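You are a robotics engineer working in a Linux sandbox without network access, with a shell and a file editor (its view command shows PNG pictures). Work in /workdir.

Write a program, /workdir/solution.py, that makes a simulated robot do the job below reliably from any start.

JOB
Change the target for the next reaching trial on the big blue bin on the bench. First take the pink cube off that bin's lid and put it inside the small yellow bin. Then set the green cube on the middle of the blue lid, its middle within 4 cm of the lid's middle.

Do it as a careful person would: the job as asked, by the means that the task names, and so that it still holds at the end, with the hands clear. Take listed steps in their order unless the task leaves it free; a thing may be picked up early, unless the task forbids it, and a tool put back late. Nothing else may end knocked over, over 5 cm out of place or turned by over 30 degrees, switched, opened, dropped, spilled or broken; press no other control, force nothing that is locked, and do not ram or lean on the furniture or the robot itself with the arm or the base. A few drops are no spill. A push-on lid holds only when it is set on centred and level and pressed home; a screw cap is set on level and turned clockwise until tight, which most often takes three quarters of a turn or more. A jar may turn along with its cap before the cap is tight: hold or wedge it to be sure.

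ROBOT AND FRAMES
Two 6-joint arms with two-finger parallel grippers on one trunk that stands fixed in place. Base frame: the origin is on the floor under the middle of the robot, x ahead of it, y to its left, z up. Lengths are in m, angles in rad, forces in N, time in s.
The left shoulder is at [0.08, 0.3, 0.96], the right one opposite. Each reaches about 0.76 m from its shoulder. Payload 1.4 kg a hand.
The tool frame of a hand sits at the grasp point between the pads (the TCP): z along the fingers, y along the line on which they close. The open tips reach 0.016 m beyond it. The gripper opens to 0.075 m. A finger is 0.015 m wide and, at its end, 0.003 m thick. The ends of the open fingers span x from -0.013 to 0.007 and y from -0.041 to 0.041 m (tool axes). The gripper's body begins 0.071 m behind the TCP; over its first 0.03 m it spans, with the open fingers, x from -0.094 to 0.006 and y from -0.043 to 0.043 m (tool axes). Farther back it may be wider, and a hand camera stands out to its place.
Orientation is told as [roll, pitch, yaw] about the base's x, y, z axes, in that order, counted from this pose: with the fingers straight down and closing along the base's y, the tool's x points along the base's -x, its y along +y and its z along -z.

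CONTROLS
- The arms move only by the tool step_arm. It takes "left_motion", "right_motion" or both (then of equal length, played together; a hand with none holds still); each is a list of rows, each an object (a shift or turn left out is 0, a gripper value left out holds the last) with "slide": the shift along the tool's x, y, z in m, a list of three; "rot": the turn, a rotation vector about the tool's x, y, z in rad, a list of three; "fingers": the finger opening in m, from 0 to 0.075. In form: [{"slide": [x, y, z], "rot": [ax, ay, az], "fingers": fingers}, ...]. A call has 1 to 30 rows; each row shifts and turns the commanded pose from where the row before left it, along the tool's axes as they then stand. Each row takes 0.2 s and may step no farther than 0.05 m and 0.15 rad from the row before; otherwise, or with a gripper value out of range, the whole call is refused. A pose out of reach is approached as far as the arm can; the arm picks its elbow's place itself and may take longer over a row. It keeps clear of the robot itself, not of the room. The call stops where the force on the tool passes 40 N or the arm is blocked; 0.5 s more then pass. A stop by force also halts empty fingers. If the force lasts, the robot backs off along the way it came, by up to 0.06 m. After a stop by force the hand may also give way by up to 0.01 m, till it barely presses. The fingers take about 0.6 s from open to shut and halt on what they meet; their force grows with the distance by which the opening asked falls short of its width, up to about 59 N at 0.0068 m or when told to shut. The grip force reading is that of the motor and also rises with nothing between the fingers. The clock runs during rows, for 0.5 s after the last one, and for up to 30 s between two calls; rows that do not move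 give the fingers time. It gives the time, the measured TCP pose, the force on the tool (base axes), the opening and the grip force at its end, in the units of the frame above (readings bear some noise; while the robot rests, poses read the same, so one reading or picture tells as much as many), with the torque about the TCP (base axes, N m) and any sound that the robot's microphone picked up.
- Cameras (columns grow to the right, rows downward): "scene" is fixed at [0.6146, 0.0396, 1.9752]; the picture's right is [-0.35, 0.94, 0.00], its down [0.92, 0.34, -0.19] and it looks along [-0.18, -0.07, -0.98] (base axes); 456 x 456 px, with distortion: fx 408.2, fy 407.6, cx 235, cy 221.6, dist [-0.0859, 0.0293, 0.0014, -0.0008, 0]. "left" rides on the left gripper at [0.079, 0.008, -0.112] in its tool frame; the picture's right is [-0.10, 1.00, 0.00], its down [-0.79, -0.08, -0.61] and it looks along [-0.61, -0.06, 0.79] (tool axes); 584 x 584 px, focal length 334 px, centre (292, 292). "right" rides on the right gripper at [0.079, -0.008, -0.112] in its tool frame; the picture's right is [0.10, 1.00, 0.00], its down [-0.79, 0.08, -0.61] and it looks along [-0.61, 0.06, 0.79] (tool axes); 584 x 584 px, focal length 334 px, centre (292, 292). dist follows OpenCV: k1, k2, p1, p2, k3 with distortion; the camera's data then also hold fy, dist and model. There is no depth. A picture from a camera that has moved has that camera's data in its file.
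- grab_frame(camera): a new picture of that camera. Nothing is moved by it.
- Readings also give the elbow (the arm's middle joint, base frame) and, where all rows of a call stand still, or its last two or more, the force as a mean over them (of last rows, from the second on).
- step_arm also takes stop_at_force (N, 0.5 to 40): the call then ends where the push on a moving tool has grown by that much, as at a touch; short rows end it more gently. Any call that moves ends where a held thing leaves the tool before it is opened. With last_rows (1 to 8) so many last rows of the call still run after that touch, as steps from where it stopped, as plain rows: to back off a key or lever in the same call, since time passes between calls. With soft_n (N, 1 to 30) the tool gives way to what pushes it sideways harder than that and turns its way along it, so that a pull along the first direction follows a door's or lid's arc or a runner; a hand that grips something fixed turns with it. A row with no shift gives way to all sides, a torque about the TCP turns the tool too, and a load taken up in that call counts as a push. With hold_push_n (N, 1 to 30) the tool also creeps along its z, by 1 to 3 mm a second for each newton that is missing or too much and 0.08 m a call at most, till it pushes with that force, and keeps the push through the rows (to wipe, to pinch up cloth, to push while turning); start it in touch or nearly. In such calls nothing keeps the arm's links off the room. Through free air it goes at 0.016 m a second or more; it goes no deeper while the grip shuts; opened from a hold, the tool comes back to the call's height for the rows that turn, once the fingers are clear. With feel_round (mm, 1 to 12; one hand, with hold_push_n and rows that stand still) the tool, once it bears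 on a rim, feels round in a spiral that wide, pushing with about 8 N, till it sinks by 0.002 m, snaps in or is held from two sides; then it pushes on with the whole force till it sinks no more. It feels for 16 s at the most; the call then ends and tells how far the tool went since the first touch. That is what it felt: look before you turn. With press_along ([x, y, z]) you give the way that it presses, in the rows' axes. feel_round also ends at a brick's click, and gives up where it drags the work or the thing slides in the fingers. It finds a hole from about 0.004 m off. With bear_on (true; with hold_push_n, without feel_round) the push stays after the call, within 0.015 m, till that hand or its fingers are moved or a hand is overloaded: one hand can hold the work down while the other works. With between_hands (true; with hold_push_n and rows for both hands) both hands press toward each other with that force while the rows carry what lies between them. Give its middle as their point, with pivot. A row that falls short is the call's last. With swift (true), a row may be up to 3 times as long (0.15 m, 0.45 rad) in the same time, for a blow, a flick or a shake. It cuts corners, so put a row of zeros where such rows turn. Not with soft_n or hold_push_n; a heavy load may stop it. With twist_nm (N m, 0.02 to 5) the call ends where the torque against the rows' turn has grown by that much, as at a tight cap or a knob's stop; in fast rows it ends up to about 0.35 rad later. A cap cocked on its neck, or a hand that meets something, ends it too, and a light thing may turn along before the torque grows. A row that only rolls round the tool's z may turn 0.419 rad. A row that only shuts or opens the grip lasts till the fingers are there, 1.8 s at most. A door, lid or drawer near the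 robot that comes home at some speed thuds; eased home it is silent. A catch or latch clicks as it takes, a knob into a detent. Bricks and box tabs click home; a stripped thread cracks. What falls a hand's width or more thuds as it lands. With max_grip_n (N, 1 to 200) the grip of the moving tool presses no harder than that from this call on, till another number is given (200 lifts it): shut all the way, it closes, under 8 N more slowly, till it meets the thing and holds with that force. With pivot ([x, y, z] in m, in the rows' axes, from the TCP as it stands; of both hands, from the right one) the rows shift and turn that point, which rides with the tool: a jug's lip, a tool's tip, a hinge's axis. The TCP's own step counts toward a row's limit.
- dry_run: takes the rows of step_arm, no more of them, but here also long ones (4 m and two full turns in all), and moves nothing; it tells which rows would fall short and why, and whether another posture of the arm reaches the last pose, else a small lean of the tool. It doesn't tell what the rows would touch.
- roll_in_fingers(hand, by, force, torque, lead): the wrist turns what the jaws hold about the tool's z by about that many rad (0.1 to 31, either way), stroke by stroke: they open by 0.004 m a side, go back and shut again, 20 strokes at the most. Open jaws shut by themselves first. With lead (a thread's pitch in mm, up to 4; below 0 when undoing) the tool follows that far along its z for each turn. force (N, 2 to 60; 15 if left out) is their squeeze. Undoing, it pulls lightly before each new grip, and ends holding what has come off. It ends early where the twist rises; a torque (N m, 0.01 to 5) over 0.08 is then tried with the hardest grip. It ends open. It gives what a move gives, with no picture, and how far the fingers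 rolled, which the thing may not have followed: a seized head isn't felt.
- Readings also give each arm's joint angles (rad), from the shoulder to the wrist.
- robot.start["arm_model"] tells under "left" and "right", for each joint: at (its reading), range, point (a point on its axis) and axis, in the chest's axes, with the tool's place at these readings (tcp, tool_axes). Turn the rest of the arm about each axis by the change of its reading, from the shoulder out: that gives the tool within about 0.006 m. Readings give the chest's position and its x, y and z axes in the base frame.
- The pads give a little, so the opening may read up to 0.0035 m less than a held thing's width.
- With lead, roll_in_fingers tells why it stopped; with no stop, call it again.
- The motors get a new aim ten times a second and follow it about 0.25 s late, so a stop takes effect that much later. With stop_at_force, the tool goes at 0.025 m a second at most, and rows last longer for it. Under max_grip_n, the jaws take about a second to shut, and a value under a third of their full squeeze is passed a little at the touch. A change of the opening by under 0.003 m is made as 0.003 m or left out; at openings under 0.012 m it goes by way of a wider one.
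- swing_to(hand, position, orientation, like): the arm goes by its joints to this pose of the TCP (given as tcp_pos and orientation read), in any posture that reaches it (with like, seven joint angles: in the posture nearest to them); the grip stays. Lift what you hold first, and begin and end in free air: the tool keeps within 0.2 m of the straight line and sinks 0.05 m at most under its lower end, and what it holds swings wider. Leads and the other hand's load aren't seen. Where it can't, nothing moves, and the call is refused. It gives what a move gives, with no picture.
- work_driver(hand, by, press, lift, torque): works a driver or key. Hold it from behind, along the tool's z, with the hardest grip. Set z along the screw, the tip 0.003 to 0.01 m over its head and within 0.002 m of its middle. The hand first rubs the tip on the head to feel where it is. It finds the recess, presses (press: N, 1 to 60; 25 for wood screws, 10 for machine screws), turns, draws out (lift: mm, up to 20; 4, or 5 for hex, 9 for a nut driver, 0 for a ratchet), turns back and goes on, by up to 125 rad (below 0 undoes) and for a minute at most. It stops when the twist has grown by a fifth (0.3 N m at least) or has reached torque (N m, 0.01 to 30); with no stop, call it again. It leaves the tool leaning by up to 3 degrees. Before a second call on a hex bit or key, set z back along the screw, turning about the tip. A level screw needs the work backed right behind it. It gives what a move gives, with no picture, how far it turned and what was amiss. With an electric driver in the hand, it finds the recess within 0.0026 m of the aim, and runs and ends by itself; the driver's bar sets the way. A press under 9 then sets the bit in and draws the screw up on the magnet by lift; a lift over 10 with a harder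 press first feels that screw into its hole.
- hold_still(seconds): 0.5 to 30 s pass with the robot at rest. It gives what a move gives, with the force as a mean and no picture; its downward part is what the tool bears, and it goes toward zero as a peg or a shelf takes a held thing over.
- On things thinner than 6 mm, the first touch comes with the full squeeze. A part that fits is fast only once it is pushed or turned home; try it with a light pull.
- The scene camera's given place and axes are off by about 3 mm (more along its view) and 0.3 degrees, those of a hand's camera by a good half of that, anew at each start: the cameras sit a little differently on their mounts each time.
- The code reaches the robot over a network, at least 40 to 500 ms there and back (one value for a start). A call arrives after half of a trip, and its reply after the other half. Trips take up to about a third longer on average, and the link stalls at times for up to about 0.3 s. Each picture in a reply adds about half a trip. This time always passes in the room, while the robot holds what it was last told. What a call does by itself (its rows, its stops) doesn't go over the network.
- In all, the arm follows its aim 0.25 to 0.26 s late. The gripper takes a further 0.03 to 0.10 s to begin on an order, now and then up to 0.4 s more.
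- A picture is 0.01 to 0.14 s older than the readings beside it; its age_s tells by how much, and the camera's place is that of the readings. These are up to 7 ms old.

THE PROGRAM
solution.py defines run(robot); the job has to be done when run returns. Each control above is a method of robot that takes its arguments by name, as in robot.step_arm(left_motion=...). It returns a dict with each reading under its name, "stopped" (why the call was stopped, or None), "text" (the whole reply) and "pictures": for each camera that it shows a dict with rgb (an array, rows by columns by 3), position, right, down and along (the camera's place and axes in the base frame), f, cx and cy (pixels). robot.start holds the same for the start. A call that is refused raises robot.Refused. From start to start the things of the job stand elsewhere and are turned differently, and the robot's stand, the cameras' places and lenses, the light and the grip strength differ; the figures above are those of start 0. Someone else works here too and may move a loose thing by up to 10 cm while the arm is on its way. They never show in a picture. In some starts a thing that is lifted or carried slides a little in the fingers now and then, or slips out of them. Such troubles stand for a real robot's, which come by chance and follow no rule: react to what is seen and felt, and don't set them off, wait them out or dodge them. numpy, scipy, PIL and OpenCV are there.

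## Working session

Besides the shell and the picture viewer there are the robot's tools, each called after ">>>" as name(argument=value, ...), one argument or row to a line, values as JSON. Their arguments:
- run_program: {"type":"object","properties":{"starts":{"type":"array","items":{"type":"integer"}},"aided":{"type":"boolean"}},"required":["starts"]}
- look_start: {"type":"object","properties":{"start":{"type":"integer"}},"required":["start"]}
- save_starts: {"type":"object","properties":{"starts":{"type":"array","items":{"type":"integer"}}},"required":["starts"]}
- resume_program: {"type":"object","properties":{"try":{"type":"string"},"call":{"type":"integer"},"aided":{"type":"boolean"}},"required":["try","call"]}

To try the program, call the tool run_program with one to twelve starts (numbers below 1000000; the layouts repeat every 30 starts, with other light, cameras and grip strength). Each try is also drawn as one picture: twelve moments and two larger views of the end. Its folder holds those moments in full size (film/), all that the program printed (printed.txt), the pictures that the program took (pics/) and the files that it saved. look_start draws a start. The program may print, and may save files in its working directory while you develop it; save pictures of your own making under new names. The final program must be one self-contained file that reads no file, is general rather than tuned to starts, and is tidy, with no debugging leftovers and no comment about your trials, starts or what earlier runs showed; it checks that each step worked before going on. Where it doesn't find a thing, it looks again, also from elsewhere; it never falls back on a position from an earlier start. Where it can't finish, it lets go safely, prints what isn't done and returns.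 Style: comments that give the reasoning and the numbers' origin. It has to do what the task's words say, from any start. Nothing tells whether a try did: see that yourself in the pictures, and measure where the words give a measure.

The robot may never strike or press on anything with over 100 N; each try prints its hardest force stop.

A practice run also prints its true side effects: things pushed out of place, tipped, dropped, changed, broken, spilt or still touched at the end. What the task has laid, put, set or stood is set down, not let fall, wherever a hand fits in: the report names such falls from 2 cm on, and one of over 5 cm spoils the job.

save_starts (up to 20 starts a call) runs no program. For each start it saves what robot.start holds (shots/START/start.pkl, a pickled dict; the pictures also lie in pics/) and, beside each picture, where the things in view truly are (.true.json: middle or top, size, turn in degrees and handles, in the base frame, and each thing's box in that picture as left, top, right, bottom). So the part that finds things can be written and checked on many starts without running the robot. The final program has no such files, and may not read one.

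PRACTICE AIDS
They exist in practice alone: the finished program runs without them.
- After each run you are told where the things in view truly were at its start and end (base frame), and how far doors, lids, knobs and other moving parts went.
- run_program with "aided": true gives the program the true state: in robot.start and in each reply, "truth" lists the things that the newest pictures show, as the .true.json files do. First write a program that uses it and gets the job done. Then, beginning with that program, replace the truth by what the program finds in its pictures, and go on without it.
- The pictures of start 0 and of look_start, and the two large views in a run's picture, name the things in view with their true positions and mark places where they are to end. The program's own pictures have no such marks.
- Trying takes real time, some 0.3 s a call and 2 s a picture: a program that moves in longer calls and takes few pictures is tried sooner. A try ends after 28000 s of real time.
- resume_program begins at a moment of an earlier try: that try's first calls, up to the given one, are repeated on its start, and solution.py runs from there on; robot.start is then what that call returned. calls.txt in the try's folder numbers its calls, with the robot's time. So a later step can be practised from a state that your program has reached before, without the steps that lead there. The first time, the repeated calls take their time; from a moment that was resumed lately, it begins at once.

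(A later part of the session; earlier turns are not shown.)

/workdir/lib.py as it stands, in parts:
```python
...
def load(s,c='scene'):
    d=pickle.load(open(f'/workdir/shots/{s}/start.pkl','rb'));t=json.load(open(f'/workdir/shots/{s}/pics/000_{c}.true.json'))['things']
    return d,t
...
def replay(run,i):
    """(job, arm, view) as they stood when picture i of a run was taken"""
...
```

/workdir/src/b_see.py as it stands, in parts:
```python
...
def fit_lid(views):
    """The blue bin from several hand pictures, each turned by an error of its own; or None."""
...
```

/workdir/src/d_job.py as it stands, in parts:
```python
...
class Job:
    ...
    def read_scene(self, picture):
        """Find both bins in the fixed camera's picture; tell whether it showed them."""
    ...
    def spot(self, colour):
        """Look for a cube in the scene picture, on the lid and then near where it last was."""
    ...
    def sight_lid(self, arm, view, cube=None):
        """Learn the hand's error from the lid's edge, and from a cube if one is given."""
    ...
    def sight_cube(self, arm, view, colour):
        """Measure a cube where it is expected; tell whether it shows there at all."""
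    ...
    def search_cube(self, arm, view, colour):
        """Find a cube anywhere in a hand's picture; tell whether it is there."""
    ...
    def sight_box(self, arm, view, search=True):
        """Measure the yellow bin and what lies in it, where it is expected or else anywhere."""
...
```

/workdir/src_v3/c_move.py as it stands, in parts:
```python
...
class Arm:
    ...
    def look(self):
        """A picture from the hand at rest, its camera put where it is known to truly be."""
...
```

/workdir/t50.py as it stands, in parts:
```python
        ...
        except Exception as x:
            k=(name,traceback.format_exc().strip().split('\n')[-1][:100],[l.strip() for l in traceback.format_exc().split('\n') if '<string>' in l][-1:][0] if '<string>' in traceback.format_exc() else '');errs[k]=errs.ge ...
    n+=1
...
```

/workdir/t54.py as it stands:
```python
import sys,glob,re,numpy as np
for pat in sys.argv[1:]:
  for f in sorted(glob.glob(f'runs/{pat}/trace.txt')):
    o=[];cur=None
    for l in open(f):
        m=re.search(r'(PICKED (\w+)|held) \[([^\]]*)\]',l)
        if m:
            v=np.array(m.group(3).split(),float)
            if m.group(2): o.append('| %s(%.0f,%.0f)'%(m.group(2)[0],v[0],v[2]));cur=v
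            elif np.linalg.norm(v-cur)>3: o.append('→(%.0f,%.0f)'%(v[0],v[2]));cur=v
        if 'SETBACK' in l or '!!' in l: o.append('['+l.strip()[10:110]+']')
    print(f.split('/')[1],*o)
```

```bash
cd /workdir && cat src/d_job.py
```

```text
# ---------------------------------------------------------------- the job

GRIP_FORCE = 12.0    # N: ample for a cube of a few grams, and gentle on it
STEPS = {"pink": "putting the pink cube into the yellow bin", "green": "setting the green cube on the lid's middle"}
MIDDLE_WITHIN = 0.027  # the 4 cm asked for, less what the scene camera may be off by

# For the left arm (mirrored for the right): out of the scene camera's way, and places higher
# than the lid from which to look over the lid and down at the bench.
PARK = np.array([0.27, 0.45, 1.12, np.radians(30), STEEP])
LOOKOUTS = np.array([[0.33, 0.24, 1.22, np.radians(-5), np.radians(40)],
                     [0.34, 0.08, 1.22, np.radians(-30), np.radians(40)],
                     [0.29, 0.30, 1.08, np.radians(0), np.radians(72)],
                     [0.44, 0.30, 1.10, np.radians(0), np.radians(66)],
                     [0.30, 0.36, 1.08, np.radians(25), np.radians(70)]])


class Job:
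    """Both arms, what they know of the things, and the steps of the job."""

    def __init__(self, robot):
        self.robot, self.world = robot, World()
        self.arms = [Arm(robot, side, self.world) for side in ("left", "right")]
        self.left_to_do = ["pink", "green"]
        self.scene = None
        self.setbacks = 0
        self.attempt = None  # the arm and the pose that it is making for

    # ---- finding things

    def park(self, but=None):
        for arm in self.arms:
            goal = PARK * [1, arm.sign, 1, arm.sign, 1]
            if arm is not but and stride(arm.where() - goal) > 0.03:
                arm.travel(goal)

    def read_scene(self, picture):
        """Find both bins in the fixed camera's picture; tell whether it showed them."""
        self.scene = View(picture)
        lid = find_lid(self.scene)
        self.world.lid = lid or self.world.lid
        box = find_box(self.scene, self.world.lid) if self.world.lid else None
        if box is not None:
            # From above, the two ends look much alike. The hand's camera tells them apart later.
            self.world.box = Thing(box.pos, wrap(box.yaw, np.pi))
        return lid is not None and box is not None

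    def survey(self):
        """Find both bins: with the fixed camera or, failing that, with the hands' cameras."""
        self.park()
        for _ in range(3):
            if self.read_scene(self.robot.grab_frame(camera="scene")["pictures"]["scene"]):
                break
        self.world.lid = self.world.lid or fit_lid([view for _, view in self.look_around(LOOKOUTS[:2])])
        if self.world.lid is None:
            raise Setback("The blue bin is not to be seen.")
        if self.world.box is None and not any(self.sight_box(*seen) for seen in self.look_around()):
            raise Setback("The yellow bin is not to be seen.")

    def look_around(self, lookouts=LOOKOUTS):
        """Yield an arm and its picture from one lookout after the other."""
        for arm in self.arms:
            self.park(but=arm)
            for lookout in lookouts:
                pose = lookout * [1, arm.sign, 1, arm.sign, 1]
                if np.isfinite(arm.strain(pose[None], arm.opening)[0]):
                    arm.travel(pose)
                    yield arm, arm.look()

    def look_into_box(self, arm):
        """From above the yellow bin, where a held cube doesn't hide the bin's front end."""
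        box = self.world.box
        back, swing, dip = grid([0.03, 0.05, 0.08], np.radians([0, -12, 12]), np.radians([60, 55, 50]))
        poses = np.c_[box.to_base(np.outer(back, [-1, 0, 0]) + 1.03 * UP), wrap(box.yaw, np.pi) + swing, dip]
        cost = arm.strain(poses, arm.opening) + back / 0.04 + np.abs(swing) / 0.2 + (STEEP - dip) / 0.1
        cost += shortfall(arm.room(poses, arm.opening, gap=TRAVEL_GAP), 1.2, 0.1)
        if np.isfinite(cost.min()):
            arm.travel(poses[np.argmin(cost)])
            yield arm, arm.look()

    def spot(self, colour):
        """Look for a cube in the scene picture, on the lid and then near where it last was."""
        view, world = self.scene, self.world
        on_lid = view.cover([world.lid.to_base(lid_ring(0.035, LID_Z + CUBE / 2))])
        if colour == "green" and "pink" in world.cubes:  # in glare, the pink cube's top looks pale green
            on_lid &= view.cover([world.cubes["pink"].to_base(CUBE_POINTS)], 3) == 0
        places = [(on_lid, LID_Z)]
        last = world.cubes.get(colour)
        if last is not None:
            # A cube that has fallen rolls a hand's width or two.
            around = block([-0.25, -0.25, 0], [0.25, 0.25, 0]) + np.r_[last.pos[:2], BENCH_Z]
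            near = view.cover([around]) > view.hidden
            if colour == "green":  # a pale green cube of the yellow bin's own would be mistaken for it
                near &= view.cover([world.box.to_base(part) for part in YELLOW_BIN], 3) == 0
            places.append((near, BENCH_Z))
        for region, z in places:
            middle = spot_cube(view, colour, region, z + CUBE / 2)
            if middle is not None:
                middle[2] = world.floor_under(middle) + CUBE / 2
                world.cubes[colour] = Thing(middle, last.yaw if last else world.lid.yaw)
                return True
        return False

    def search(self, colour):
        """Look for a cube with the hands' cameras, first in the yellow bin if it last was there."""
        last = self.world.cubes.get(colour)
        first = self.look_into_box(self.arms[0]) if last is not None and self.in_box(last.pos) else []
        return any(self.search_cube(*seen, colour) for seen in itertools.chain(first, self.look_around()))

    def locate(self, colour):
        """Find a cube; tell whether it was found.

        Glare or a wall may hide it from the fixed camera. Glare may also mislead that camera, so
        after every second setback it and the hands change places in looking first.
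        """
        finders = (self.search, self.spot) if self.setbacks // 2 % 2 else (self.spot, self.search)
        return any(find(colour) for find in finders)

    def sight_lid(self, arm, view, cube=None):
        """Learn the hand's error from the lid's edge, and from a cube if one is given."""
        lid = Target(self.world.lid, BLUE_BIN, lid_outline(view, self.world.lid), (0.004, 0.004, 1e-4, 0.005, 0.3))
        twist, shift = fit_hand_view(view, arm.where()[:3], [lid, cube] if cube else [lid])
        if cube:  # close to a cube the fingers may hide most of the lid's edge
            fits = cube.share > 0.7 and (lid.share > 0.5 or len(lid.outline) < 30)
        else:
            fits = lid.share > 0.6
        if not (fits and arm.plausible(twist, shift)):
            return False
        arm.learn(twist, shift)
        return True

    def fit_cube(self, arm, view, colour, mask, guess, doubt):
        """Measure a standing cube that is within about `doubt` of the guess; tell whether it fits."""
        # A mask's border is good to a pixel. A turn looks much like its mirror image, so the
        # fit keeps near the turn that is known. The faces are uneven, 2 % within the cube's bounds.
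        cube = Target(guess, [0.98 * CUBE_POINTS], cube_outline(view, mask), (doubt, doubt, 0.001, 0.15, 1.0))
        hand, view.hidden = view.hidden, view.hidden | view.cover([guess.to_base(CUBE_POINTS)], 8) | dilate(mask, 5)
        fits = len(cube.outline) > 30 and self.sight_lid(arm, view, cube)
        view.hidden = hand
        if fits:
            self.world.cubes[colour] = cube.thing
        return fits

    def sight_cube(self, arm, view, colour):
        """Measure a cube where it is expected; tell whether it shows there at all."""
        cube = self.world.cubes[colour]
        near = view.cover([cube.to_base(CORNERS * 0.06)])
        # At 0.25 m, the 6 degrees by which the hand may be off come to 26 mm; the scene camera adds 15 mm.
        masks = [mask for mask in cube_patches(view, colour, near)
                 if np.linalg.norm(view.project(cube.pos)[0] - pixels_of(mask).mean(0))
                 < 0.045 * view.focal[0] / np.linalg.norm(cube.pos - view.pos)]
        return any(self.fit_cube(arm, view, colour, mask, cube, 0.005) for mask in masks) or bool(masks)

    def search_cube(self, arm, view, colour):
        """Find a cube anywhere in a hand's picture; tell whether it is there."""
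        world = self.world
        last = world.cubes.get(colour, world.lid)
        found = [(mask, place_by_size(view, mask)) for mask in cube_patches(view, colour)]
        for mask, middle in sorted(found, key=lambda patch: np.linalg.norm(patch[1] - last.pos)):
            rest = np.r_[middle[:2], world.floor_under(middle) + CUBE / 2]
            stands = abs(middle[2] - rest[2]) < 0.015 + 0.15 * np.linalg.norm(middle - view.pos)
            # The yellow bin has greenish cubes of its own, and far along the bench lie other things.
            foreign = colour == "green" if self.in_box(rest) else np.linalg.norm((rest - last.pos)[:2]) > 0.45
            if stands and not foreign:
                if self.fit_cube(arm, view, colour, mask, Thing(rest, last.yaw), 0.05):
                    return True
        return False

    def sight_box(self, arm, view, search=True):
        """Measure the yellow bin and what lies in it, where it is expected or else anywhere."""
        world = self.world
        for mask in blobs(yellow_mask(view) > view.hidden, 3000)[:2]:
            outline = box_outline(view, mask)
            guesses = [(world.box, (0.01, 0.01, 1e-4, 0.05, 0.3))] if world.box else []
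            if search:
                # The near end may be out of the picture, so the bin may lie nearer than its pixels.
                middle = np.median(view.on_level(pixels_of(mask)[::20], BOX_LIP_Z), axis=0) * [1, 1, 0]
                ahead = view.axes[:, 2] * [1, 1, 0]
                guesses += [(Thing(middle - short * ahead, arm.where()[3] + by), (0.04, 0.04, 1e-4, 0.2, 0.3))
                            for by in (0, 0.5, -0.5, np.pi, np.pi / 2, -np.pi / 2) for short in (0.05, 0)]
            for guess, spread in guesses:
                box = Target(guess, YELLOW_BIN, outline, spread)
                twist, shift = fit_hand_view(view, arm.where()[:3], [box])
                if box.share > 0.82 and len(outline) > 80 and arm.plausible(twist, shift):
                    view.correct(arm.where()[:3], twist, shift)
                    arm.learn(twist, shift)
                    world.box = box.thing
                    world.contents = np.vstack([world.contents, box_contents(view, box.thing)])
                    return True
        return False

    # ---- where the cubes go: rows of x, y, z of the surface, and a cost

    def in_box(self, point):
        return self.world.floor_under(point) == BOX_FLOOR_Z

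    def is_home(self, colour):
        middle = self.world.cubes[colour].pos
        if colour == "pink":
            return self.in_box(middle)
        return middle[2] > LID_Z and np.linalg.norm((middle - self.world.lid.pos)[:2]) < MIDDLE_WITHIN

    def free(self, colour, points, costs):
        """Those spots that leave a cube's width and a finger's to other cubes."""
        others = [cube.pos for name, cube in self.world.cubes.items() if name != colour]
        others = np.vstack([self.world.box.to_base(self.world.contents), *others, np.zeros(3)])
        gap = cKDTree(others).query(points + CUBE / 2 * UP)[0]
        return np.c_[points, costs + shortfall(gap, 0.05, 0.008)]

    def home_spots(self, colour):
        if colour == "pink":
            # Along the bin's middle line, best toward its low end: the hand then clears the back wall.
            x, y = grid(np.arange(-0.06, 0.07, 0.012), [-0.012, 0, 0.012])
            floor = np.c_[x, y, np.full(len(x), BOX_FLOOR_Z)]
            return self.free(colour, self.world.box.to_base(floor), ((x - 0.04) / 0.06)**2 + (y / 0.02)**2)
        # The middle, or a little short of it where the arm is at full stretch.
        short = np.array([0, 0.006, 0.012])
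        return self.free(colour, self.world.lid.pos + np.outer(short, [-1, 0, 0]) + LID_Z * UP, (short / 0.008)**2)

    def spots_near(self, colour, middle):
        x, y = grid(*[[-0.02, 0, 0.02]] * 2)
        points = middle + np.c_[x, y, np.full(9, -CUBE / 2)]
        return self.free(colour, points, (x**2 + y**2) / 0.02**2)

    def choose(self, colour):
        """The arm, its grip, and the spot and heading for a relay (None where none is needed)."""
        cube, lid = self.world.cubes[colour], self.world.lid
        homes = {arm: plan_place(arm, Load(colour, GRIP_OFFSET, None), self.home_spots(colour)) for arm in self.arms}
        taker = min(self.arms, key=lambda arm: homes[arm].cost)
        if np.isinf(homes[taker].cost):
            raise Setback(f"No arm reaches the {colour} cube's place.")
        giver, = [arm for arm in self.arms if arm is not taker]
        dip = min(homes[taker].pose[4], STEEP)
        direct = plan_grip(taker, colour, cube, dip)
        grip = plan_grip(giver, colour, cube, STEEP) if direct.cost > 3 else Plan()
        if grip.cost + 1 < direct.cost:
            # The other arm first brings the cube to the near corner of the lid, which both reach.
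            x, y = grid([-0.12, -0.10, -0.08], taker.sign * np.arange(0.07, 0.23, 0.03))
            spots = self.free(colour, lid.pos + np.c_[x, y, np.full(len(x), LID_Z)], np.zeros(len(x)))
            cost, spot, heading = plan_relay(colour, giver, grip.pose[4], taker, dip, spots)
            if cost + 1 < direct.cost:
                return giver, grip, (spot, heading)
        if np.isinf(direct.cost):
            raise Setback(f"No arm reaches the {colour} cube.")
        return taker, direct, None

    # ---- picking up and setting down

    def pick(self, arm, colour, plan):
        """Look at the cube from the standoff, plan anew for what is seen, take it and lift it."""
        cubes = self.world.cubes
        if abs(arm.opening - plan.opening) > 0.004:
            arm.set_fingers(plan.opening)
        self.attempt = arm, plan.pose
        arm.travel(plan.standoff)
        if not self.sight_cube(arm, arm.look(), colour) or np.linalg.norm(cubes[colour].pos - plan.cube) > 0.03:
            raise Setback(f"The {colour} cube is not where it was seen.")
        # What the picture has taught about the hand's error changes what the arm can reach.
        plan = plan_grip(arm, colour, cubes[colour], plan.pose[4], plan.pose[3], [plan.opening])
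        if np.isinf(plan.cost):
            raise Setback(f"The {arm.side} arm can't reach the {colour} cube.")
        if stride(arm.where() - plan.standoff) > 0.025:
            arm.travel(plan.standoff)
        self.close_in(arm, colour, plan)
        offset = arm.true_axes().T @ (cubes[colour].pos - arm.where()[:3]) * [1, 0, 1]
        arm.set_fingers(0.0, max_grip_n=GRIP_FORCE)
        if not holds_cube(arm.opening):
            if arm.opening > CUBE:  # gripped across its edges
                cubes[colour].yaw = arm.where()[3] + np.pi / 4
            self.let_go(arm, plan)
            raise Setback(f"The fingers didn't get the {colour} cube by its faces.")
        arm.load = Load(colour, offset, arm.where()[4])
        arm.follow([plan.standoff], step=0.01)

    def close_in(self, arm, colour, plan):
        """Bring the open fingers round the cube, looking again halfway and there."""
        def pose(share):
            moved = np.r_[self.world.cubes[colour].pos - plan.cube, 0, 0]
            return plan.pose + moved + share * (plan.standoff - plan.pose)

        def look_again():
            if arm.sees(arm.where(), self.world.cubes[colour].pos):
                if not self.sight_cube(arm, arm.look(), colour) or stride(pose(0) - plan.pose) > 0.018:
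                    arm.follow([plan.standoff], step=0.01)
                    raise Setback(f"The {colour} cube is no longer before the fingers.")
        arm.follow([pose(0.035 / np.linalg.norm((plan.standoff - plan.pose)[:3]))], step=0.008)
        look_again()
        arm.settle(pose(0))
        look_again()
        if stride(arm.where() - pose(0)) > 0.005:
            arm.settle(pose(0))

    def let_go(self, arm, plan):
        arm.load = None
        arm.set_fingers(plan.opening)
        arm.follow([plan.standoff], step=0.01)

    def measure_box(self, arm):
        self.world.contents = np.zeros((0, 3))
        if not any(self.sight_box(*seen) for seen in itertools.chain(self.look_into_box(arm), self.look_around())):
            raise Setback("The hands don't see the yellow bin.")

    def place(self, arm, spots, heading=None):
        """Set the held cube down on one of the spots that the function `spots` gives."""
        load, boxed = arm.load, self.in_box(spots()[0, :3])
        sights = 0  # pictures in a row that have shown the place where it was expected
        for _ in range(6):
            if boxed and not sights:
                self.measure_box(arm)
            plan = plan_place(arm, load, spots(), heading)
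            if np.isinf(plan.cost):
                raise Setback(f"The {arm.side} arm can't set the {load.colour} cube down there.")
            self.attempt, heading = (arm, plan.pose), plan.pose[3]
            if sights and stride(arm.where() - plan.standoff) < 0.04:
                break
            arm.travel(plan.standoff)
            if sights == 2:  # more pictures wouldn't decide between two equally good spots
                break
            seen = self.sight_box(arm, arm.look(), search=False) if boxed else self.sight_lid(arm, arm.look())
            sights = sights + 1 if seen else 0
            if not seen and not boxed:
                self.read_scene(self.robot.grab_frame(camera="scene")["pictures"]["scene"])
        else:
            raise Setback(f"The place for the {load.colour} cube is not where it was seen.")
        way = plan.standoff - plan.pose
        arm.follow([plan.standoff] * boxed + [plan.pose + way * 0.025 / np.linalg.norm(way[:3])], step=0.01)
        # The cube may have slid on the way down.
        arm.look()
        arm.lower(np.r_[plan.cube - axes_of(plan.pose) @ load.offset, plan.pose[3:]])
        middle = arm.where()[:3] + arm.true_axes() @ load.offset
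        middle[2] = self.world.floor_under(middle) + CUBE / 2
        self.world.cubes[load.colour] = Thing(middle, plan.pose[3])
        self.let_go(arm, plan)

    def carry(self, colour):
        """Bring a cube to its place, or to where the other arm can take it from."""
        arm, grip, relay = self.choose(colour)
        self.park(but=arm)
        self.pick(arm, colour, grip)
        if relay is None:
            self.place(arm, lambda: self.home_spots(colour))
        else:
            self.place(arm, lambda: relay[0], relay[1])
        self.attempt = None

    def put_back(self):
        """After a setback, whatever is still held goes back to where it was taken from."""
        for arm in self.arms:
            if arm.load:
                colour = arm.load.colour
                self.place(arm, lambda: self.spots_near(colour, self.world.cubes[colour].pos))

    def step(self):
        """Look, and make the next move that the job needs; tell whether it is done."""
        self.put_back()
        self.survey()
        self.left_to_do = ["pink", "green"]
        # Both are looked for at once, so that the hand keeps clear of the one while it moves the other.
        found = {colour: self.locate(colour) for colour in self.left_to_do}
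        for colour in found:
            if not found[colour]:
                raise Setback(f"The {colour} cube is not to be seen.")
            if not self.is_home(colour):
                self.carry(colour)
                return False
            self.left_to_do.remove(colour)
        self.park()
        return True

    def attend(self, action):
        """Do an action. If it meets a setback, say so, and shun that way of doing it next time."""
        try:
            return action()
        except (Setback, self.robot.Refused) as why:
            print(why)
            self.setbacks += 1
            for arm in self.arms:  # its pictures tell a hand's sideways shift only weakly, so it is learnt anew
                arm.shift = arm.shift * UP
            if self.attempt:
                arm, pose = self.attempt
                arm.shunned.append(pose)
                self.attempt = None
            return False


def run(robot):
    job = Job(robot)
    job.read_scene(robot.start["pictures"]["scene"])
    # An undisturbed job takes up to five rounds.
    if any(job.attend(job.step) for _ in range(14)):
        print("Done: the pink cube is in the yellow bin and the green one on the middle of the lid.")
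        return
    for action in (job.put_back, job.put_back, job.put_back, job.park):
        job.attend(action)
    print("Not done:", "; ".join(STEPS[colour] for colour in job.left_to_do) or "moving the hands clear")
```

>>> run_program(
  starts=[2011,2016,2017,2018,2023,2024,2026,2037,2041,2047,2053,2056],
)

```text
start 2011: the program ran to its end; ended at 163 s after 57 calls; force stops 0; side effects: none; picture: runs/030_start2011/film.png
truly, at the start (base frame, m): cube middle [0.6, -0.03, 1.054], turned 0.0 degrees; cube bin middle [0.597, 0.317, 0.822], turned 113.0 degrees; cube middle [0.57, -0.25, 1.054], turned 0.0 degrees; rover bin lid panel top [0.66, -0.192, 1.035], turned 0.0 degrees; cube middle [0.53, 0.321, 0.779], turned -136.0 degrees; cube middle [0.554, 0.266, 0.779], turned -147.0 degrees; cube middle [0.609, 0.289, 0.779], turned -169.0 degrees; rover bin middle [0.66, -0.2, 0.91], turned 0.0 degrees; rover bin lid middle [0.66, -0.2, 1.049], turned 0.0 degrees
truly, at the end (base frame, m): cube middle [0.653, 0.342, 0.779], turned 15.0 degrees; cube bin middle [0.597, 0.317, 0.822], turned 113.0 degrees; cube middle [0.66, -0.207, 1.05], turned 25.0 degrees; rover bin lid panel top [0.66, -0.192, 1.035], turned 0.0 degrees; cube middle [0.53, 0.321, 0.779], turned -136.0 degrees
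Done: the pink cube is in the yellow bin and the green one on the middle of the lid.

start 2016: the program ran to its end; ended at 168 s after 60 calls; force stops 0; side effects: none; picture: runs/030_start2016/film.png
truly, at the start (base frame, m): cube middle [0.6, -0.03, 1.054], turned 0.0 degrees; cube bin middle [0.602, 0.239, 0.822], turned 87.0 degrees; cube middle [0.57, -0.25, 1.054], turned 0.0 degrees; rover bin lid panel top [0.66, -0.192, 1.035], turned 0.0 degrees; cube middle [0.544, 0.272, 0.779], turned -162.0 degrees; cube middle [0.54, 0.212, 0.779], turned -173.0 degrees; cube middle [0.6, 0.209, 0.779], turned 165.0 degrees; rover bin middle [0.66, -0.2, 0.91], turned 0.0 degrees; rover bin lid middle [0.66, -0.2, 1.049], turned 0.0 degrees
truly, at the end (base frame, m): cube middle [0.661, 0.227, 0.779], turned -21.0 degrees; cube bin middle [0.602, 0.238, 0.822], turned 86.0 degrees; cube middle [0.66, -0.199, 1.05], turned 20.0 degrees; rover bin lid panel top [0.66, -0.192, 1.035], turned 0.0 degrees
Done: the pink cube is in the yellow bin and the green one on the middle of the lid.

start 2017: the program ran to its end; ended at 156 s after 59 calls; force stops 0; side effects: none; picture: runs/030_start2017/film.png
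truly, at the start (base frame, m): cube middle [0.6, -0.03, 1.054], turned 0.0 degrees; cube bin middle [0.588, 0.302, 0.822], turned 107.0 degrees; cube middle [0.57, -0.25, 1.054], turned 0.0 degrees; rover bin lid panel top [0.66, -0.192, 1.035], turned 0.0 degrees; cube middle [0.54, 0.255, 0.779], turned -153.0 degrees; cube middle [0.597, 0.273, 0.779], turned -175.0 degrees; rover bin middle [0.66, -0.2, 0.91], turned 0.0 degrees; rover bin lid middle [0.66, -0.2, 1.049], turned 0.0 degrees
truly, at the end (base frame, m): cube middle [0.651, 0.32, 0.779], turned 95.0 degrees; cube bin middle [0.588, 0.302, 0.822], turned 107.0 degrees; cube middle [0.657, -0.204, 1.05], turned 23.0 degrees; rover bin lid panel top [0.66, -0.192, 1.035], turned 0.0 degrees; cube middle [0.522, 0.313, 0.779], turned -142.0 degrees
Done: the pink cube is in the yellow bin and the green one on the middle of the lid.

start 2018: the program ran to its end; ended at 156 s after 58 calls; force stops 0; side effects: none; picture: runs/030_start2018/film.png
truly, at the start (base frame, m): cube middle [0.6, -0.03, 1.054], turned 0.0 degrees; cube bin middle [0.591, 0.293, 0.822], turned 108.0 degrees; cube middle [0.57, -0.25, 1.054], turned 0.0 degrees; rover bin lid panel top [0.66, -0.192, 1.035], turned 0.0 degrees; cube middle [0.525, 0.303, 0.779], turned -141.0 degrees; cube middle [0.543, 0.246, 0.779], turned -152.0 degrees; cube middle [0.6, 0.264, 0.779], turned -174.0 degrees; rover bin middle [0.66, -0.2, 0.91], turned 0.0 degrees; rover bin lid middle [0.66, -0.2, 1.049], turned 0.0 degrees
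truly, at the end (base frame, m): cube middle [0.652, 0.301, 0.779], turned 0.0 degrees; cube bin middle [0.591, 0.293, 0.822], turned 108.0 degrees; cube middle [0.649, -0.21, 1.05], turned 25.0 degrees; rover bin lid panel top [0.66, -0.192, 1.035], turned 0.0 degrees
Done: the pink cube is in the yellow bin and the green one on the middle of the lid.

start 2023: the program ran to its end; ended at 149 s after 59 calls; force stops 0; side effects: none; picture: runs/030_start2023/film.png
truly, at the start (base frame, m): cube middle [0.6, -0.03, 1.054], turned 0.0 degrees; cube bin middle [0.592, 0.29, 0.822], turned 117.0 degrees; cube middle [0.57, -0.25, 1.054], turned 0.0 degrees; rover bin lid panel top [0.66, -0.192, 1.035], turned 0.0 degrees; cube middle [0.525, 0.289, 0.779], turned -132.0 degrees; cube middle [0.553, 0.236, 0.779], turned -143.0 degrees; cube middle [0.606, 0.263, 0.779], turned -165.0 degrees; rover bin middle [0.66, -0.2, 0.91], turned 0.0 degrees; rover bin lid middle [0.66, -0.2, 1.049], turned 0.0 degrees
truly, at the end (base frame, m): cube middle [0.649, 0.317, 0.779], turned 17.0 degrees; cube bin middle [0.592, 0.29, 0.822], turned 117.0 degrees; cube middle [0.649, -0.212, 1.05], turned 30.0 degrees; rover bin lid panel top [0.66, -0.192, 1.035], turned 0.0 degrees; cube middle [0.525, 0.289, 0.779], turned -132.0 degrees
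Done: the pink cube is in the yellow bin and the green one on the middle of the lid.

start 2024: the program ran to its end; ended at 149 s after 56 calls; force stops 0; side effects: none; picture: runs/030_start2024/film.png
truly, at the start (base frame, m): cube middle [0.6, -0.03, 1.054], turned 0.0 degrees; cube bin middle [0.591, 0.294, 0.822], turned 88.0 degrees; cube middle [0.57, -0.25, 1.054], turned 0.0 degrees; rover bin lid panel top [0.66, -0.192, 1.035], turned 0.0 degrees; cube middle [0.532, 0.326, 0.779], turned -161.0 degrees; cube middle [0.53, 0.266, 0.779], turned -172.0 degrees; cube middle [0.59, 0.264, 0.779], turned 166.0 degrees; rover bin middle [0.66, -0.2, 0.91], turned 0.0 degrees; rover bin lid middle [0.66, -0.2, 1.049], turned 0.0 degrees
truly, at the end (base frame, m): cube middle [0.651, 0.294, 0.779], turned -12.0 degrees; cube bin middle [0.591, 0.294, 0.822], turned 88.0 degrees; cube middle [0.66, -0.203, 1.05], turned 18.0 degrees; rover bin lid panel top [0.66, -0.192, 1.035], turned 0.0 degrees; cube middle [0.532, 0.326, 0.779], turned -161.0 degrees
Done: the pink cube is in the yellow bin and the green one on the middle of the lid.

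start 2026: the program ran to its end; ended at 182 s after 60 calls; force stops 0; side effects: none; picture: runs/030_start2026/film.png
truly, at the start (base frame, m): cube middle [0.6, -0.03, 1.054], turned 0.0 degrees; cube bin middle [0.604, 0.243, 0.822], turned 84.0 degrees; cube middle [0.57, -0.25, 1.054], turned 0.0 degrees; rover bin lid panel top [0.66, -0.192, 1.035], turned 0.0 degrees; cube middle [0.548, 0.279, 0.779], turned -165.0 degrees; cube middle [0.541, 0.22, 0.779], turned -176.0 degrees; cube middle [0.601, 0.213, 0.779], turned 162.0 degrees; rover bin middle [0.66, -0.2, 0.91], turned 0.0 degrees; rover bin lid middle [0.66, -0.2, 1.049], turned 0.0 degrees
truly, at the end (base frame, m): cube middle [0.665, 0.228, 0.779], turned -20.0 degrees; cube bin middle [0.604, 0.243, 0.822], turned 84.0 degrees; cube middle [0.655, -0.21, 1.05], turned 27.0 degrees; rover bin lid panel top [0.66, -0.192, 1.035], turned 0.0 degrees
Done: the pink cube is in the yellow bin and the green one on the middle of the lid.

start 2037: the program ran to its end; ended at 154 s after 58 calls; force stops 0; side effects: none; picture: runs/030_start2037/film.png
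truly, at the start (base frame, m): cube middle [0.6, -0.03, 1.054], turned 0.0 degrees; cube bin middle [0.601, 0.285, 0.822], turned 110.0 degrees; cube middle [0.57, -0.25, 1.054], turned 0.0 degrees; rover bin lid panel top [0.66, -0.192, 1.035], turned 0.0 degrees; cube middle [0.534, 0.293, 0.779], turned -139.0 degrees; cube middle [0.555, 0.237, 0.779], turned -150.0 degrees; cube middle [0.611, 0.257, 0.779], turned -172.0 degrees; rover bin middle [0.66, -0.2, 0.91], turned 0.0 degrees; rover bin lid middle [0.66, -0.2, 1.049], turned 0.0 degrees
truly, at the end (base frame, m): cube middle [0.657, 0.306, 0.779], turned 5.0 degrees; cube bin middle [0.601, 0.285, 0.822], turned 110.0 degrees; cube middle [0.65, -0.211, 1.05], turned 26.0 degrees; rover bin lid panel top [0.66, -0.192, 1.035], turned 0.0 degrees
Done: the pink cube is in the yellow bin and the green one on the middle of the lid.

start 2041: the program ran to its end; ended at 163 s after 62 calls; force stops 0; side effects: none; picture: runs/030_start2041/film.png
truly, at the start (base frame, m): cube middle [0.6, -0.03, 1.054], turned 0.0 degrees; cube bin middle [0.597, 0.317, 0.822], turned 113.0 degrees; cube middle [0.57, -0.25, 1.054], turned 0.0 degrees; rover bin lid panel top [0.66, -0.192, 1.035], turned 0.0 degrees; cube middle [0.554, 0.266, 0.779], turned -147.0 degrees; cube middle [0.609, 0.289, 0.779], turned -169.0 degrees; rover bin middle [0.66, -0.2, 0.91], turned 0.0 degrees; rover bin lid middle [0.66, -0.2, 1.049], turned 0.0 degrees
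truly, at the end (base frame, m): cube middle [0.657, 0.339, 0.779], turned 111.0 degrees; cube bin middle [0.597, 0.317, 0.822], turned 113.0 degrees; cube middle [0.654, -0.21, 1.05], turned 24.0 degrees; rover bin lid panel top [0.66, -0.192, 1.035], turned 0.0 degrees; cube middle [0.53, 0.321, 0.779], turned -136.0 degrees
Done: the pink cube is in the yellow bin and the green one on the middle of the lid.

start 2047: the program ran to its end; ended at 159 s after 57 calls; force stops 0; side effects: none; picture: runs/030_start2047/film.png
truly, at the start (base frame, m): cube middle [0.6, -0.03, 1.054], turned 0.0 degrees; cube bin middle [0.588, 0.302, 0.822], turned 107.0 degrees; cube middle [0.57, -0.25, 1.054], turned 0.0 degrees; rover bin lid panel top [0.66, -0.192, 1.035], turned 0.0 degrees; cube middle [0.54, 0.255, 0.779], turned -153.0 degrees; cube middle [0.597, 0.273, 0.779], turned -175.0 degrees; rover bin middle [0.66, -0.2, 0.91], turned 0.0 degrees; rover bin lid middle [0.66, -0.2, 1.049], turned 0.0 degrees
truly, at the end (base frame, m): cube middle [0.653, 0.308, 0.779], turned 0.0 degrees; cube bin middle [0.588, 0.302, 0.822], turned 108.0 degrees; cube middle [0.656, -0.207, 1.05], turned 19.0 degrees; rover bin lid panel top [0.66, -0.192, 1.035], turned 0.0 degrees; cube middle [0.522, 0.313, 0.779], turned -141.0 degrees
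Done: the pink cube is in the yellow bin and the green one on the middle of the lid.

start 2053: the program ran to its end; ended at 147 s after 56 calls; force stops 0; side effects: none; picture: runs/030_start2053/film.png
truly, at the start (base frame, m): cube middle [0.6, -0.03, 1.054], turned 0.0 degrees; cube bin middle [0.592, 0.29, 0.822], turned 117.0 degrees; cube middle [0.57, -0.25, 1.054], turned 0.0 degrees; rover bin lid panel top [0.66, -0.192, 1.035], turned 0.0 degrees; cube middle [0.553, 0.236, 0.779], turned -143.0 degrees; cube middle [0.606, 0.263, 0.779], turned -165.0 degrees; rover bin middle [0.66, -0.2, 0.91], turned 0.0 degrees; rover bin lid middle [0.66, -0.2, 1.049], turned 0.0 degrees
truly, at the end (base frame, m): cube middle [0.652, 0.316, 0.779], turned 16.0 degrees; cube bin middle [0.592, 0.29, 0.822], turned 117.0 degrees; cube middle [0.654, -0.206, 1.05], turned 24.0 degrees; rover bin lid panel top [0.66, -0.192, 1.035], turned 0.0 degrees; cube middle [0.525, 0.289, 0.779], turned -132.0 degrees
Done: the pink cube is in the yellow bin and the green one on the middle of the lid.

start 2056: the program ran to its end; ended at 168 s after 60 calls; force stops 0; side effects: none; picture: runs/030_start2056/film.png
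truly, at the start (base frame, m): cube middle [0.6, -0.03, 1.054], turned 0.0 degrees; cube bin middle [0.604, 0.243, 0.822], turned 84.0 degrees; cube middle [0.57, -0.25, 1.054], turned 0.0 degrees; rover bin lid panel top [0.66, -0.192, 1.035], turned 0.0 degrees; cube middle [0.548, 0.279, 0.779], turned -165.0 degrees; cube middle [0.541, 0.22, 0.779], turned -176.0 degrees; cube middle [0.601, 0.213, 0.779], turned 162.0 degrees; rover bin middle [0.66, -0.2, 0.91], turned 0.0 degrees; rover bin lid middle [0.66, -0.2, 1.049], turned 0.0 degrees
truly, at the end (base frame, m): cube middle [0.672, 0.228, 0.779], turned -20.0 degrees; cube bin middle [0.604, 0.243, 0.822], turned 84.0 degrees; cube middle [0.653, -0.208, 1.05], turned 27.0 degrees; rover bin lid panel top [0.66, -0.192, 1.035], turned 0.0 degrees
Done: the pink cube is in the yellow bin and the green one on the middle of the lid.
```

```bash
cd /workdir && python t54.py '030_*' | cut -c1-220; for d in runs/030_*; do echo $d; cat $d/printed.txt | head -5; done
```

```text
030_start2011 | p(-4,18) →(-3,9) | p(1,9) →(6,5) | g(3,9) →(-3,12)
030_start2016 | p(-1,14) →(-5,14) →(-8,16) | p(-2,7) | g(4,10) →(0,13)
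030_start2017 | p(-2,18) | p(2,7) →(4,5) | g(-0,10) →(-5,16)
030_start2018 | p(0,22) →(-4,21) | p(4,9) →(3,12) | g(1,10) →(-6,15)
030_start2023 | p(-2,18) →(-8,15) →(-10,18) | p(-1,8) →(2,5) | g(-1,9) →(-7,14)
030_start2024 | p(-2,20) | p(2,9) →(-2,7) →(0,3) | g(3,11) →(-1,14)
030_start2026 | p(-4,19) | p(1,6) | g(-6,7) →(-7,14)
030_start2037 | p(-2,23) →(-10,23) | p(1,6) →(-2,10) | g(-2,7) →(-3,15)
030_start2041 | p(-4,19) →(-9,15) | p(-0,7) →(0,3) | g(-2,9) →(-8,14)
030_start2047 | p(-1,15) | p(3,10) →(7,8) | g(4,9) →(1,12)
030_start2053 | p(-1,21) →(-8,11) →(-7,8) | p(-3,10) →(0,6) | g(0,10) →(-5,15)
030_start2056 | p(-4,19) →(-1,20) | p(-0,12) →(2,8) | g(-0,8) →(-6,14)
runs/030_start2011
Done: the pink cube is in the yellow bin and the green one on the middle of the lid.
runs/030_start2016
Done: the pink cube is in the yellow bin and the green one on the middle of the lid.
runs/030_start2017
Done: the pink cube is in the yellow bin and the green one on the middle of the lid.
runs/030_start2018
Done: the pink cube is in the yellow bin and the green one on the middle of the lid.
runs/030_start2023
Done: the pink cube is in the yellow bin and the green one on the middle of the lid.
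runs/030_start2024
Done: the pink cube is in the yellow bin and the green one on the middle of the lid.
runs/030_start2026
Done: the pink cube is in the yellow bin and the green one on the middle of the lid.
runs/030_start2037
Done: the pink cube is in the yellow bin and the green one on the middle of the lid.
runs/030_start2041
Done: the pink cube is in the yellow bin and the green one on the middle of the lid.
runs/030_start2047
Done: the pink cube is in the yellow bin and the green one on the middle of the lid.
runs/030_start2053
Done: the pink cube is in the yellow bin and the green one on the middle of the lid.
runs/030_start2056
Done: the pink cube is in the yellow bin and the green one on the middle of the lid.
```

View /workdir/runs/030_start2023/film.png

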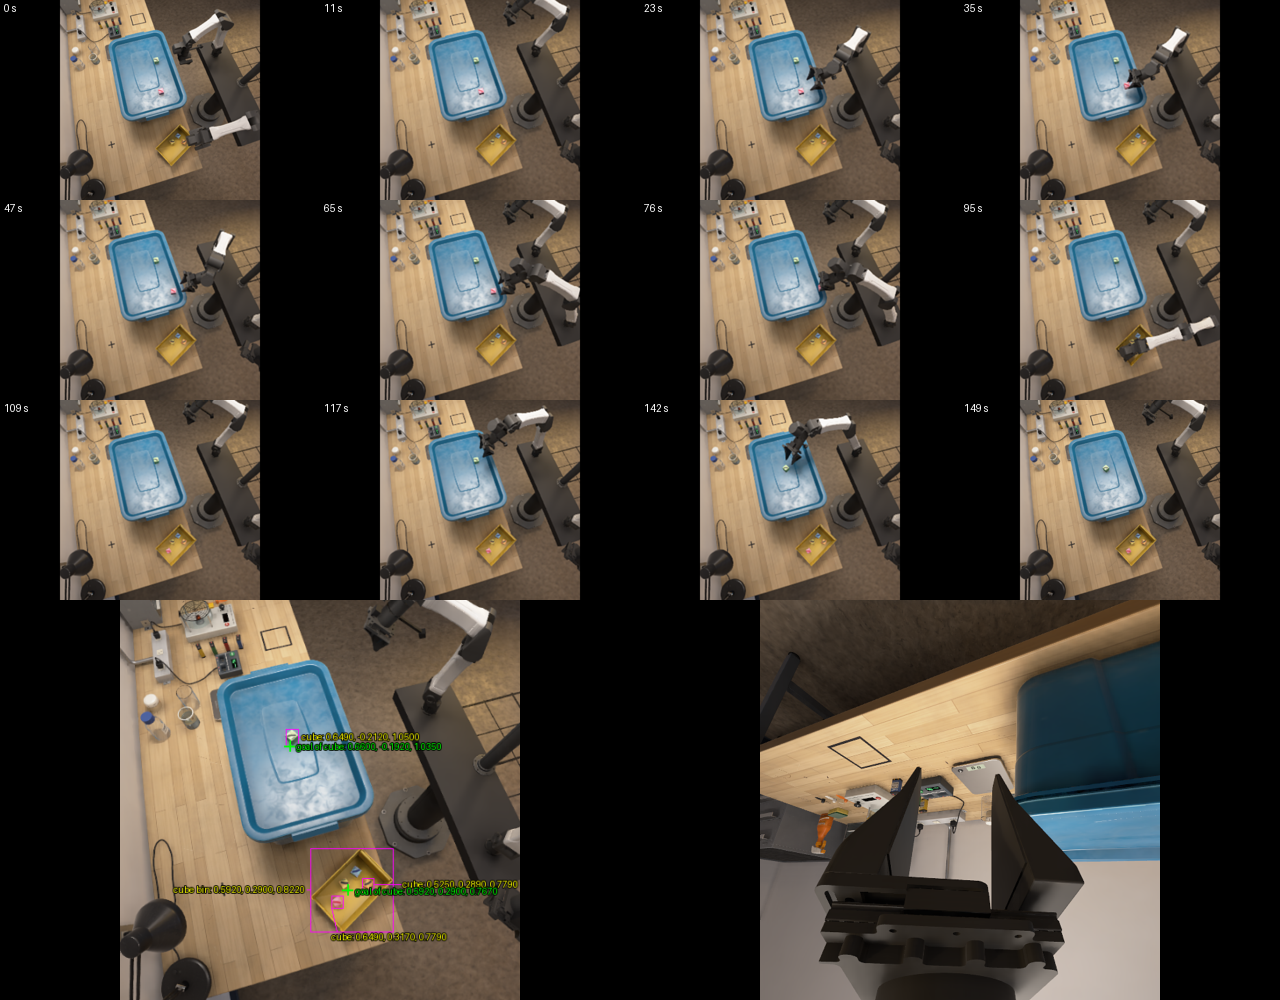

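```bash
cd /workdir && cat lib.py | head -70; cat build.sh; ls runs/030_start2023 runs/030_start2023/pics | head -50
```

```text
import os,pickle,json,glob,time,sys
exec(open('/workdir/src/a_geom.py').read()+open('/workdir/src/b_see.py').read()+open('/workdir/src/c_move.py').read()+open('/workdir/src/d_job.py').read())
from PIL import Image
def load(s,c='scene'):
    d=pickle.load(open(f'/workdir/shots/{s}/start.pkl','rb'));t=json.load(open(f'/workdir/shots/{s}/pics/000_{c}.true.json'))['things']
    return d,t
def truth(t):
    cu=[x for x in t if x['name']=='cube'];pn=[x for x in t if x['name']=='rover bin lid panel'][0]['top'];b=[x for x in t if x['name']=='cube bin'][0]
    return Thing(np.array([pn[0],pn[1]-.008,0]),0),Thing(np.r_[b['centre'][:2],0],np.radians(b['yaw']-90)),[Thing(np.array(c['centre'])-[0,0,.0005],np.radians(c['yaw'])) for c in cu]
def mont(ims,n,f='/tmp/a.png'):
    ims=[np.clip(i,0,255).astype(np.uint8) for i in ims]
    while len(ims)%n: ims.append(np.zeros_like(ims[0]))
    Image.fromarray(np.vstack([np.hstack(ims[i:i+n]) for i in range(0,len(ims),n)])).save(f)
def draw(im,mask,col):
    cv2.drawContours(im,cv2.findContours(mask,cv2.RETR_EXTERNAL,cv2.CHAIN_APPROX_NONE)[0],-1,col,1)
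np.set_printoptions(precision=1,suppress=True,linewidth=200)
def pose(r,side):
    return np.array(r[side+'_tcp_pos']),Rotation.from_euler('xyz',r[side+'_orientation']).as_matrix()@np.diag([-1.,1,-1])
class FakeRobot:
    def __init__(s,start): s.start=start
_S0={}
def replay(run,i):
    """(job, arm, view) as they stood when picture i of a run was taken"""
    key=run
    if key not in _S0: _S0[key]=pickle.load(open(f'/workdir/runs/{run}/log.pkl','rb'))
    e=_S0[key][i];s=int(run.split('start')[1])
    d=pickle.load(open(f'/workdir/shots/{s if os.path.exists(f"/workdir/shots/{s}") else s%30}/start.pkl','rb'))
    rb=FakeRobot(d);job=Job(rb);w=pickle.loads(e['world'])
    for k,v in w.items():
        if k in('lid','box'): v=v and Thing(**v)
        if k=='cubes': v={c:Thing(**x) for c,x in v.items()}
        setattr(job.world,k,v)
    arm=job.arms[e['cam']=='right'];arm.note(e['reading']);arm.twist,arm.shift=e['twist'],e['shift']
    arm.mount=arm.axes.T@(np.array(e['pic']['position'])-arm.tcp)
    arm.load=e['load'] and Load(**e['load'])
    rb.grab_frame=lambda camera:{'pictures':{camera:e['pic']}}
    return job,arm,e
def dots(im,view,dirs,col):
    for p in dirs*view.focal+view.centre: cv2.circle(im,(int(round(p[0])),int(round(p[1]))),1,col,-1)
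#!/bin/bash
cd /workdir
cat src/a_geom.py src/b_see.py src/c_move.py src/d_job.py > solution.py
[ "$1" = dev ] && { cat src/z_dev.py; python modes.py "${2:-{\}}"; } >> solution.py
python -c "import ast;ast.parse(open('/workdir/solution.py').read())"; wc -l solution.py
runs/030_start2023:
calls.txt
film
film.png
log.pkl
pics
printed.txt
solution.py
trace.txt

runs/030_start2023/pics:
000_left.json
000_left.png
000_right.json
000_right.png
000_scene.json
000_scene.png
005_scene.json
005_scene.png
010_right.json
010_right.png
012_right.json
012_right.png
019_right.json
019_right.png
022_right.json
022_right.png
030_scene.json
030_scene.png
034_left.json
034_left.png
036_left.json
036_left.png
044_left.json
044_left.png
047_left.json
047_left.png
050_left.json
050_left.png
057_scene.json
057_scene.png
061_right.json
061_right.png
063_right.json
063_right.png
069_right.json
069_right.png
072_right.json
072_right.png
074_right.json
```

```bash
cd /workdir && cat > t70.py <<'EOF'
from lib import *
import traceback, collections, warnings
warnings.simplefilter('ignore')
rng=np.random.default_rng(int(sys.argv[1]))
runs=[os.path.basename(r) for r in sorted(glob.glob('runs/030_*'))]
pics=[]
for r in runs[:5]:
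    L=pickle.load(open(f'runs/{r}/log.pkl','rb'))
    pics+=[(r,i) for i,e in enumerate(L) if isinstance(e,dict) and e.get('cam') in('left','right')]
def junk(shape,other):
    k=rng.integers(8)
    if k==0: return np.zeros(shape,np.uint8),k
    if k==1: return np.full(shape,255,np.uint8),k
    if k==2: return rng.integers(0,256,shape).astype(np.uint8),k
    if k==3: return np.broadcast_to(np.array([[230,120,150],[90,180,80],[220,190,40],[60,140,210]][rng.integers(4)],np.uint8),shape).copy(),k
    if k==4: return cv2.resize(rng.integers(0,256,(12,12,3)).astype(np.uint8),shape[:2],interpolation=cv2.INTER_NEAREST),k
    if k==5: return cv2.resize(other[...,rng.permutation(3)],shape[:2]),k
    return cv2.resize(other,shape[:2]),k
errs=collections.Counter();n=0;t0=time.time()
while time.time()-t0<400:
    r,i=pics[rng.integers(len(pics))]; r2,i2=pics[rng.integers(len(pics))]
    other=np.asarray(replay(r2,i2)[2]['pic']['rgb'])
    job,arm,e=replay(r,i)
    pic=dict(e['pic']);pic['rgb'],k=junk(np.asarray(pic['rgb']).shape,other)
    job.robot.grab_frame=lambda camera:{'pictures':{camera:pic}}
    sc=dict(job.robot.start['pictures']['scene']);sc['rgb'],k2=junk(np.asarray(sc['rgb']).shape,other)
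    c=['pink','green'][rng.integers(2)]
    for name,f in dict(look=lambda:arm.look(),lid=lambda:job.sight_lid(arm,arm.look()),cube=lambda:job.sight_cube(arm,arm.look(),c),
            search=lambda:job.search_cube(arm,arm.look(),c),box=lambda:job.sight_box(arm,arm.look(),search=rng.random()<.3),
            fitlid=lambda:rng.random()<.2 and fit_lid([arm.look() for _ in range(3)]),
            scene=lambda:(job.read_scene(sc),job.spot('pink'),job.spot('green'))).items():
        n+=1
        try: f()
        except Exception as x:
            tb=traceback.extract_tb(x.__traceback__)
            mine=[t for t in tb if t.filename=='<string>'][-1]
            errs[(name,type(x).__name__,mine.name,mine.lineno,int(k if name!='scene' else k2))]+=1
print(n);[print(k,v) for k,v in errs.items()]
EOF
(python t70.py 1 > /tmp/f1.txt 2>&1 &) ; python t70.py 2; sleep 15; cat /tmp/f1.txt
```

```text
812
1057
```

```bash
cd /workdir && ./build.sh && awk 'length>120' solution.py | wc -l; grep -n -i -E "truth|open\(|pickle|import |trial|start [0-9]|debug|TODO" solution.py; python -m pyflakes solution.py 2>&1 | head; cp solution.py solution_clean_v4.py
python - <<'EOF'
import ast,re
src=open('/workdir/solution.py').read()
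t=ast.parse(src)
names=[n.name for n in ast.walk(t) if isinstance(n,(ast.FunctionDef,ast.ClassDef))]
for n in t.body:
    if isinstance(n,ast.Assign):
        names+=[x.id for tt in n.targets for x in ast.walk(tt) if isinstance(x,ast.Name)]
print('unused:',[n for n in names if len(re.findall(r'\b'+n+r'\b',src))<2])
import random
random.seed(5)
print([random.randrange(100,33000)*30+k for k in random.sample(range(30),30)])
print([random.randrange(100,33000)*30+k for k in random.sample(range(30),30)])
EOF
```

```text
1389 solution.py
0
13:import itertools
14:from dataclasses import dataclass, field
16:import cv2
17:import numpy as np
18:from scipy.optimize import least_squares
19:from scipy.spatial import cKDTree
20:from scipy.spatial.transform import Rotation
python3.13: No module named pyflakes
unused: ['run']
[144439, 275828, 877583, 252101, 263005, 6502, 13467, 414800, 426646, 329070, 330314, 571777, 619651, 394025, 405603, 360171, 390078, 756435, 590436, 45418, 713117, 818742, 329304, 289469, 521679, 131050, 655442, 595483, 9656, 667324]
[237002, 486819, 911741, 680096, 700558, 496275, 913012, 215440, 725135, 584694, 75020, 854271, 182251, 412898, 672900, 715977, 294378, 671376, 544999, 184036, 617292, 625843, 604975, 351934, 156734, 295683, 611123, 954179, 320557, 98447]
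```

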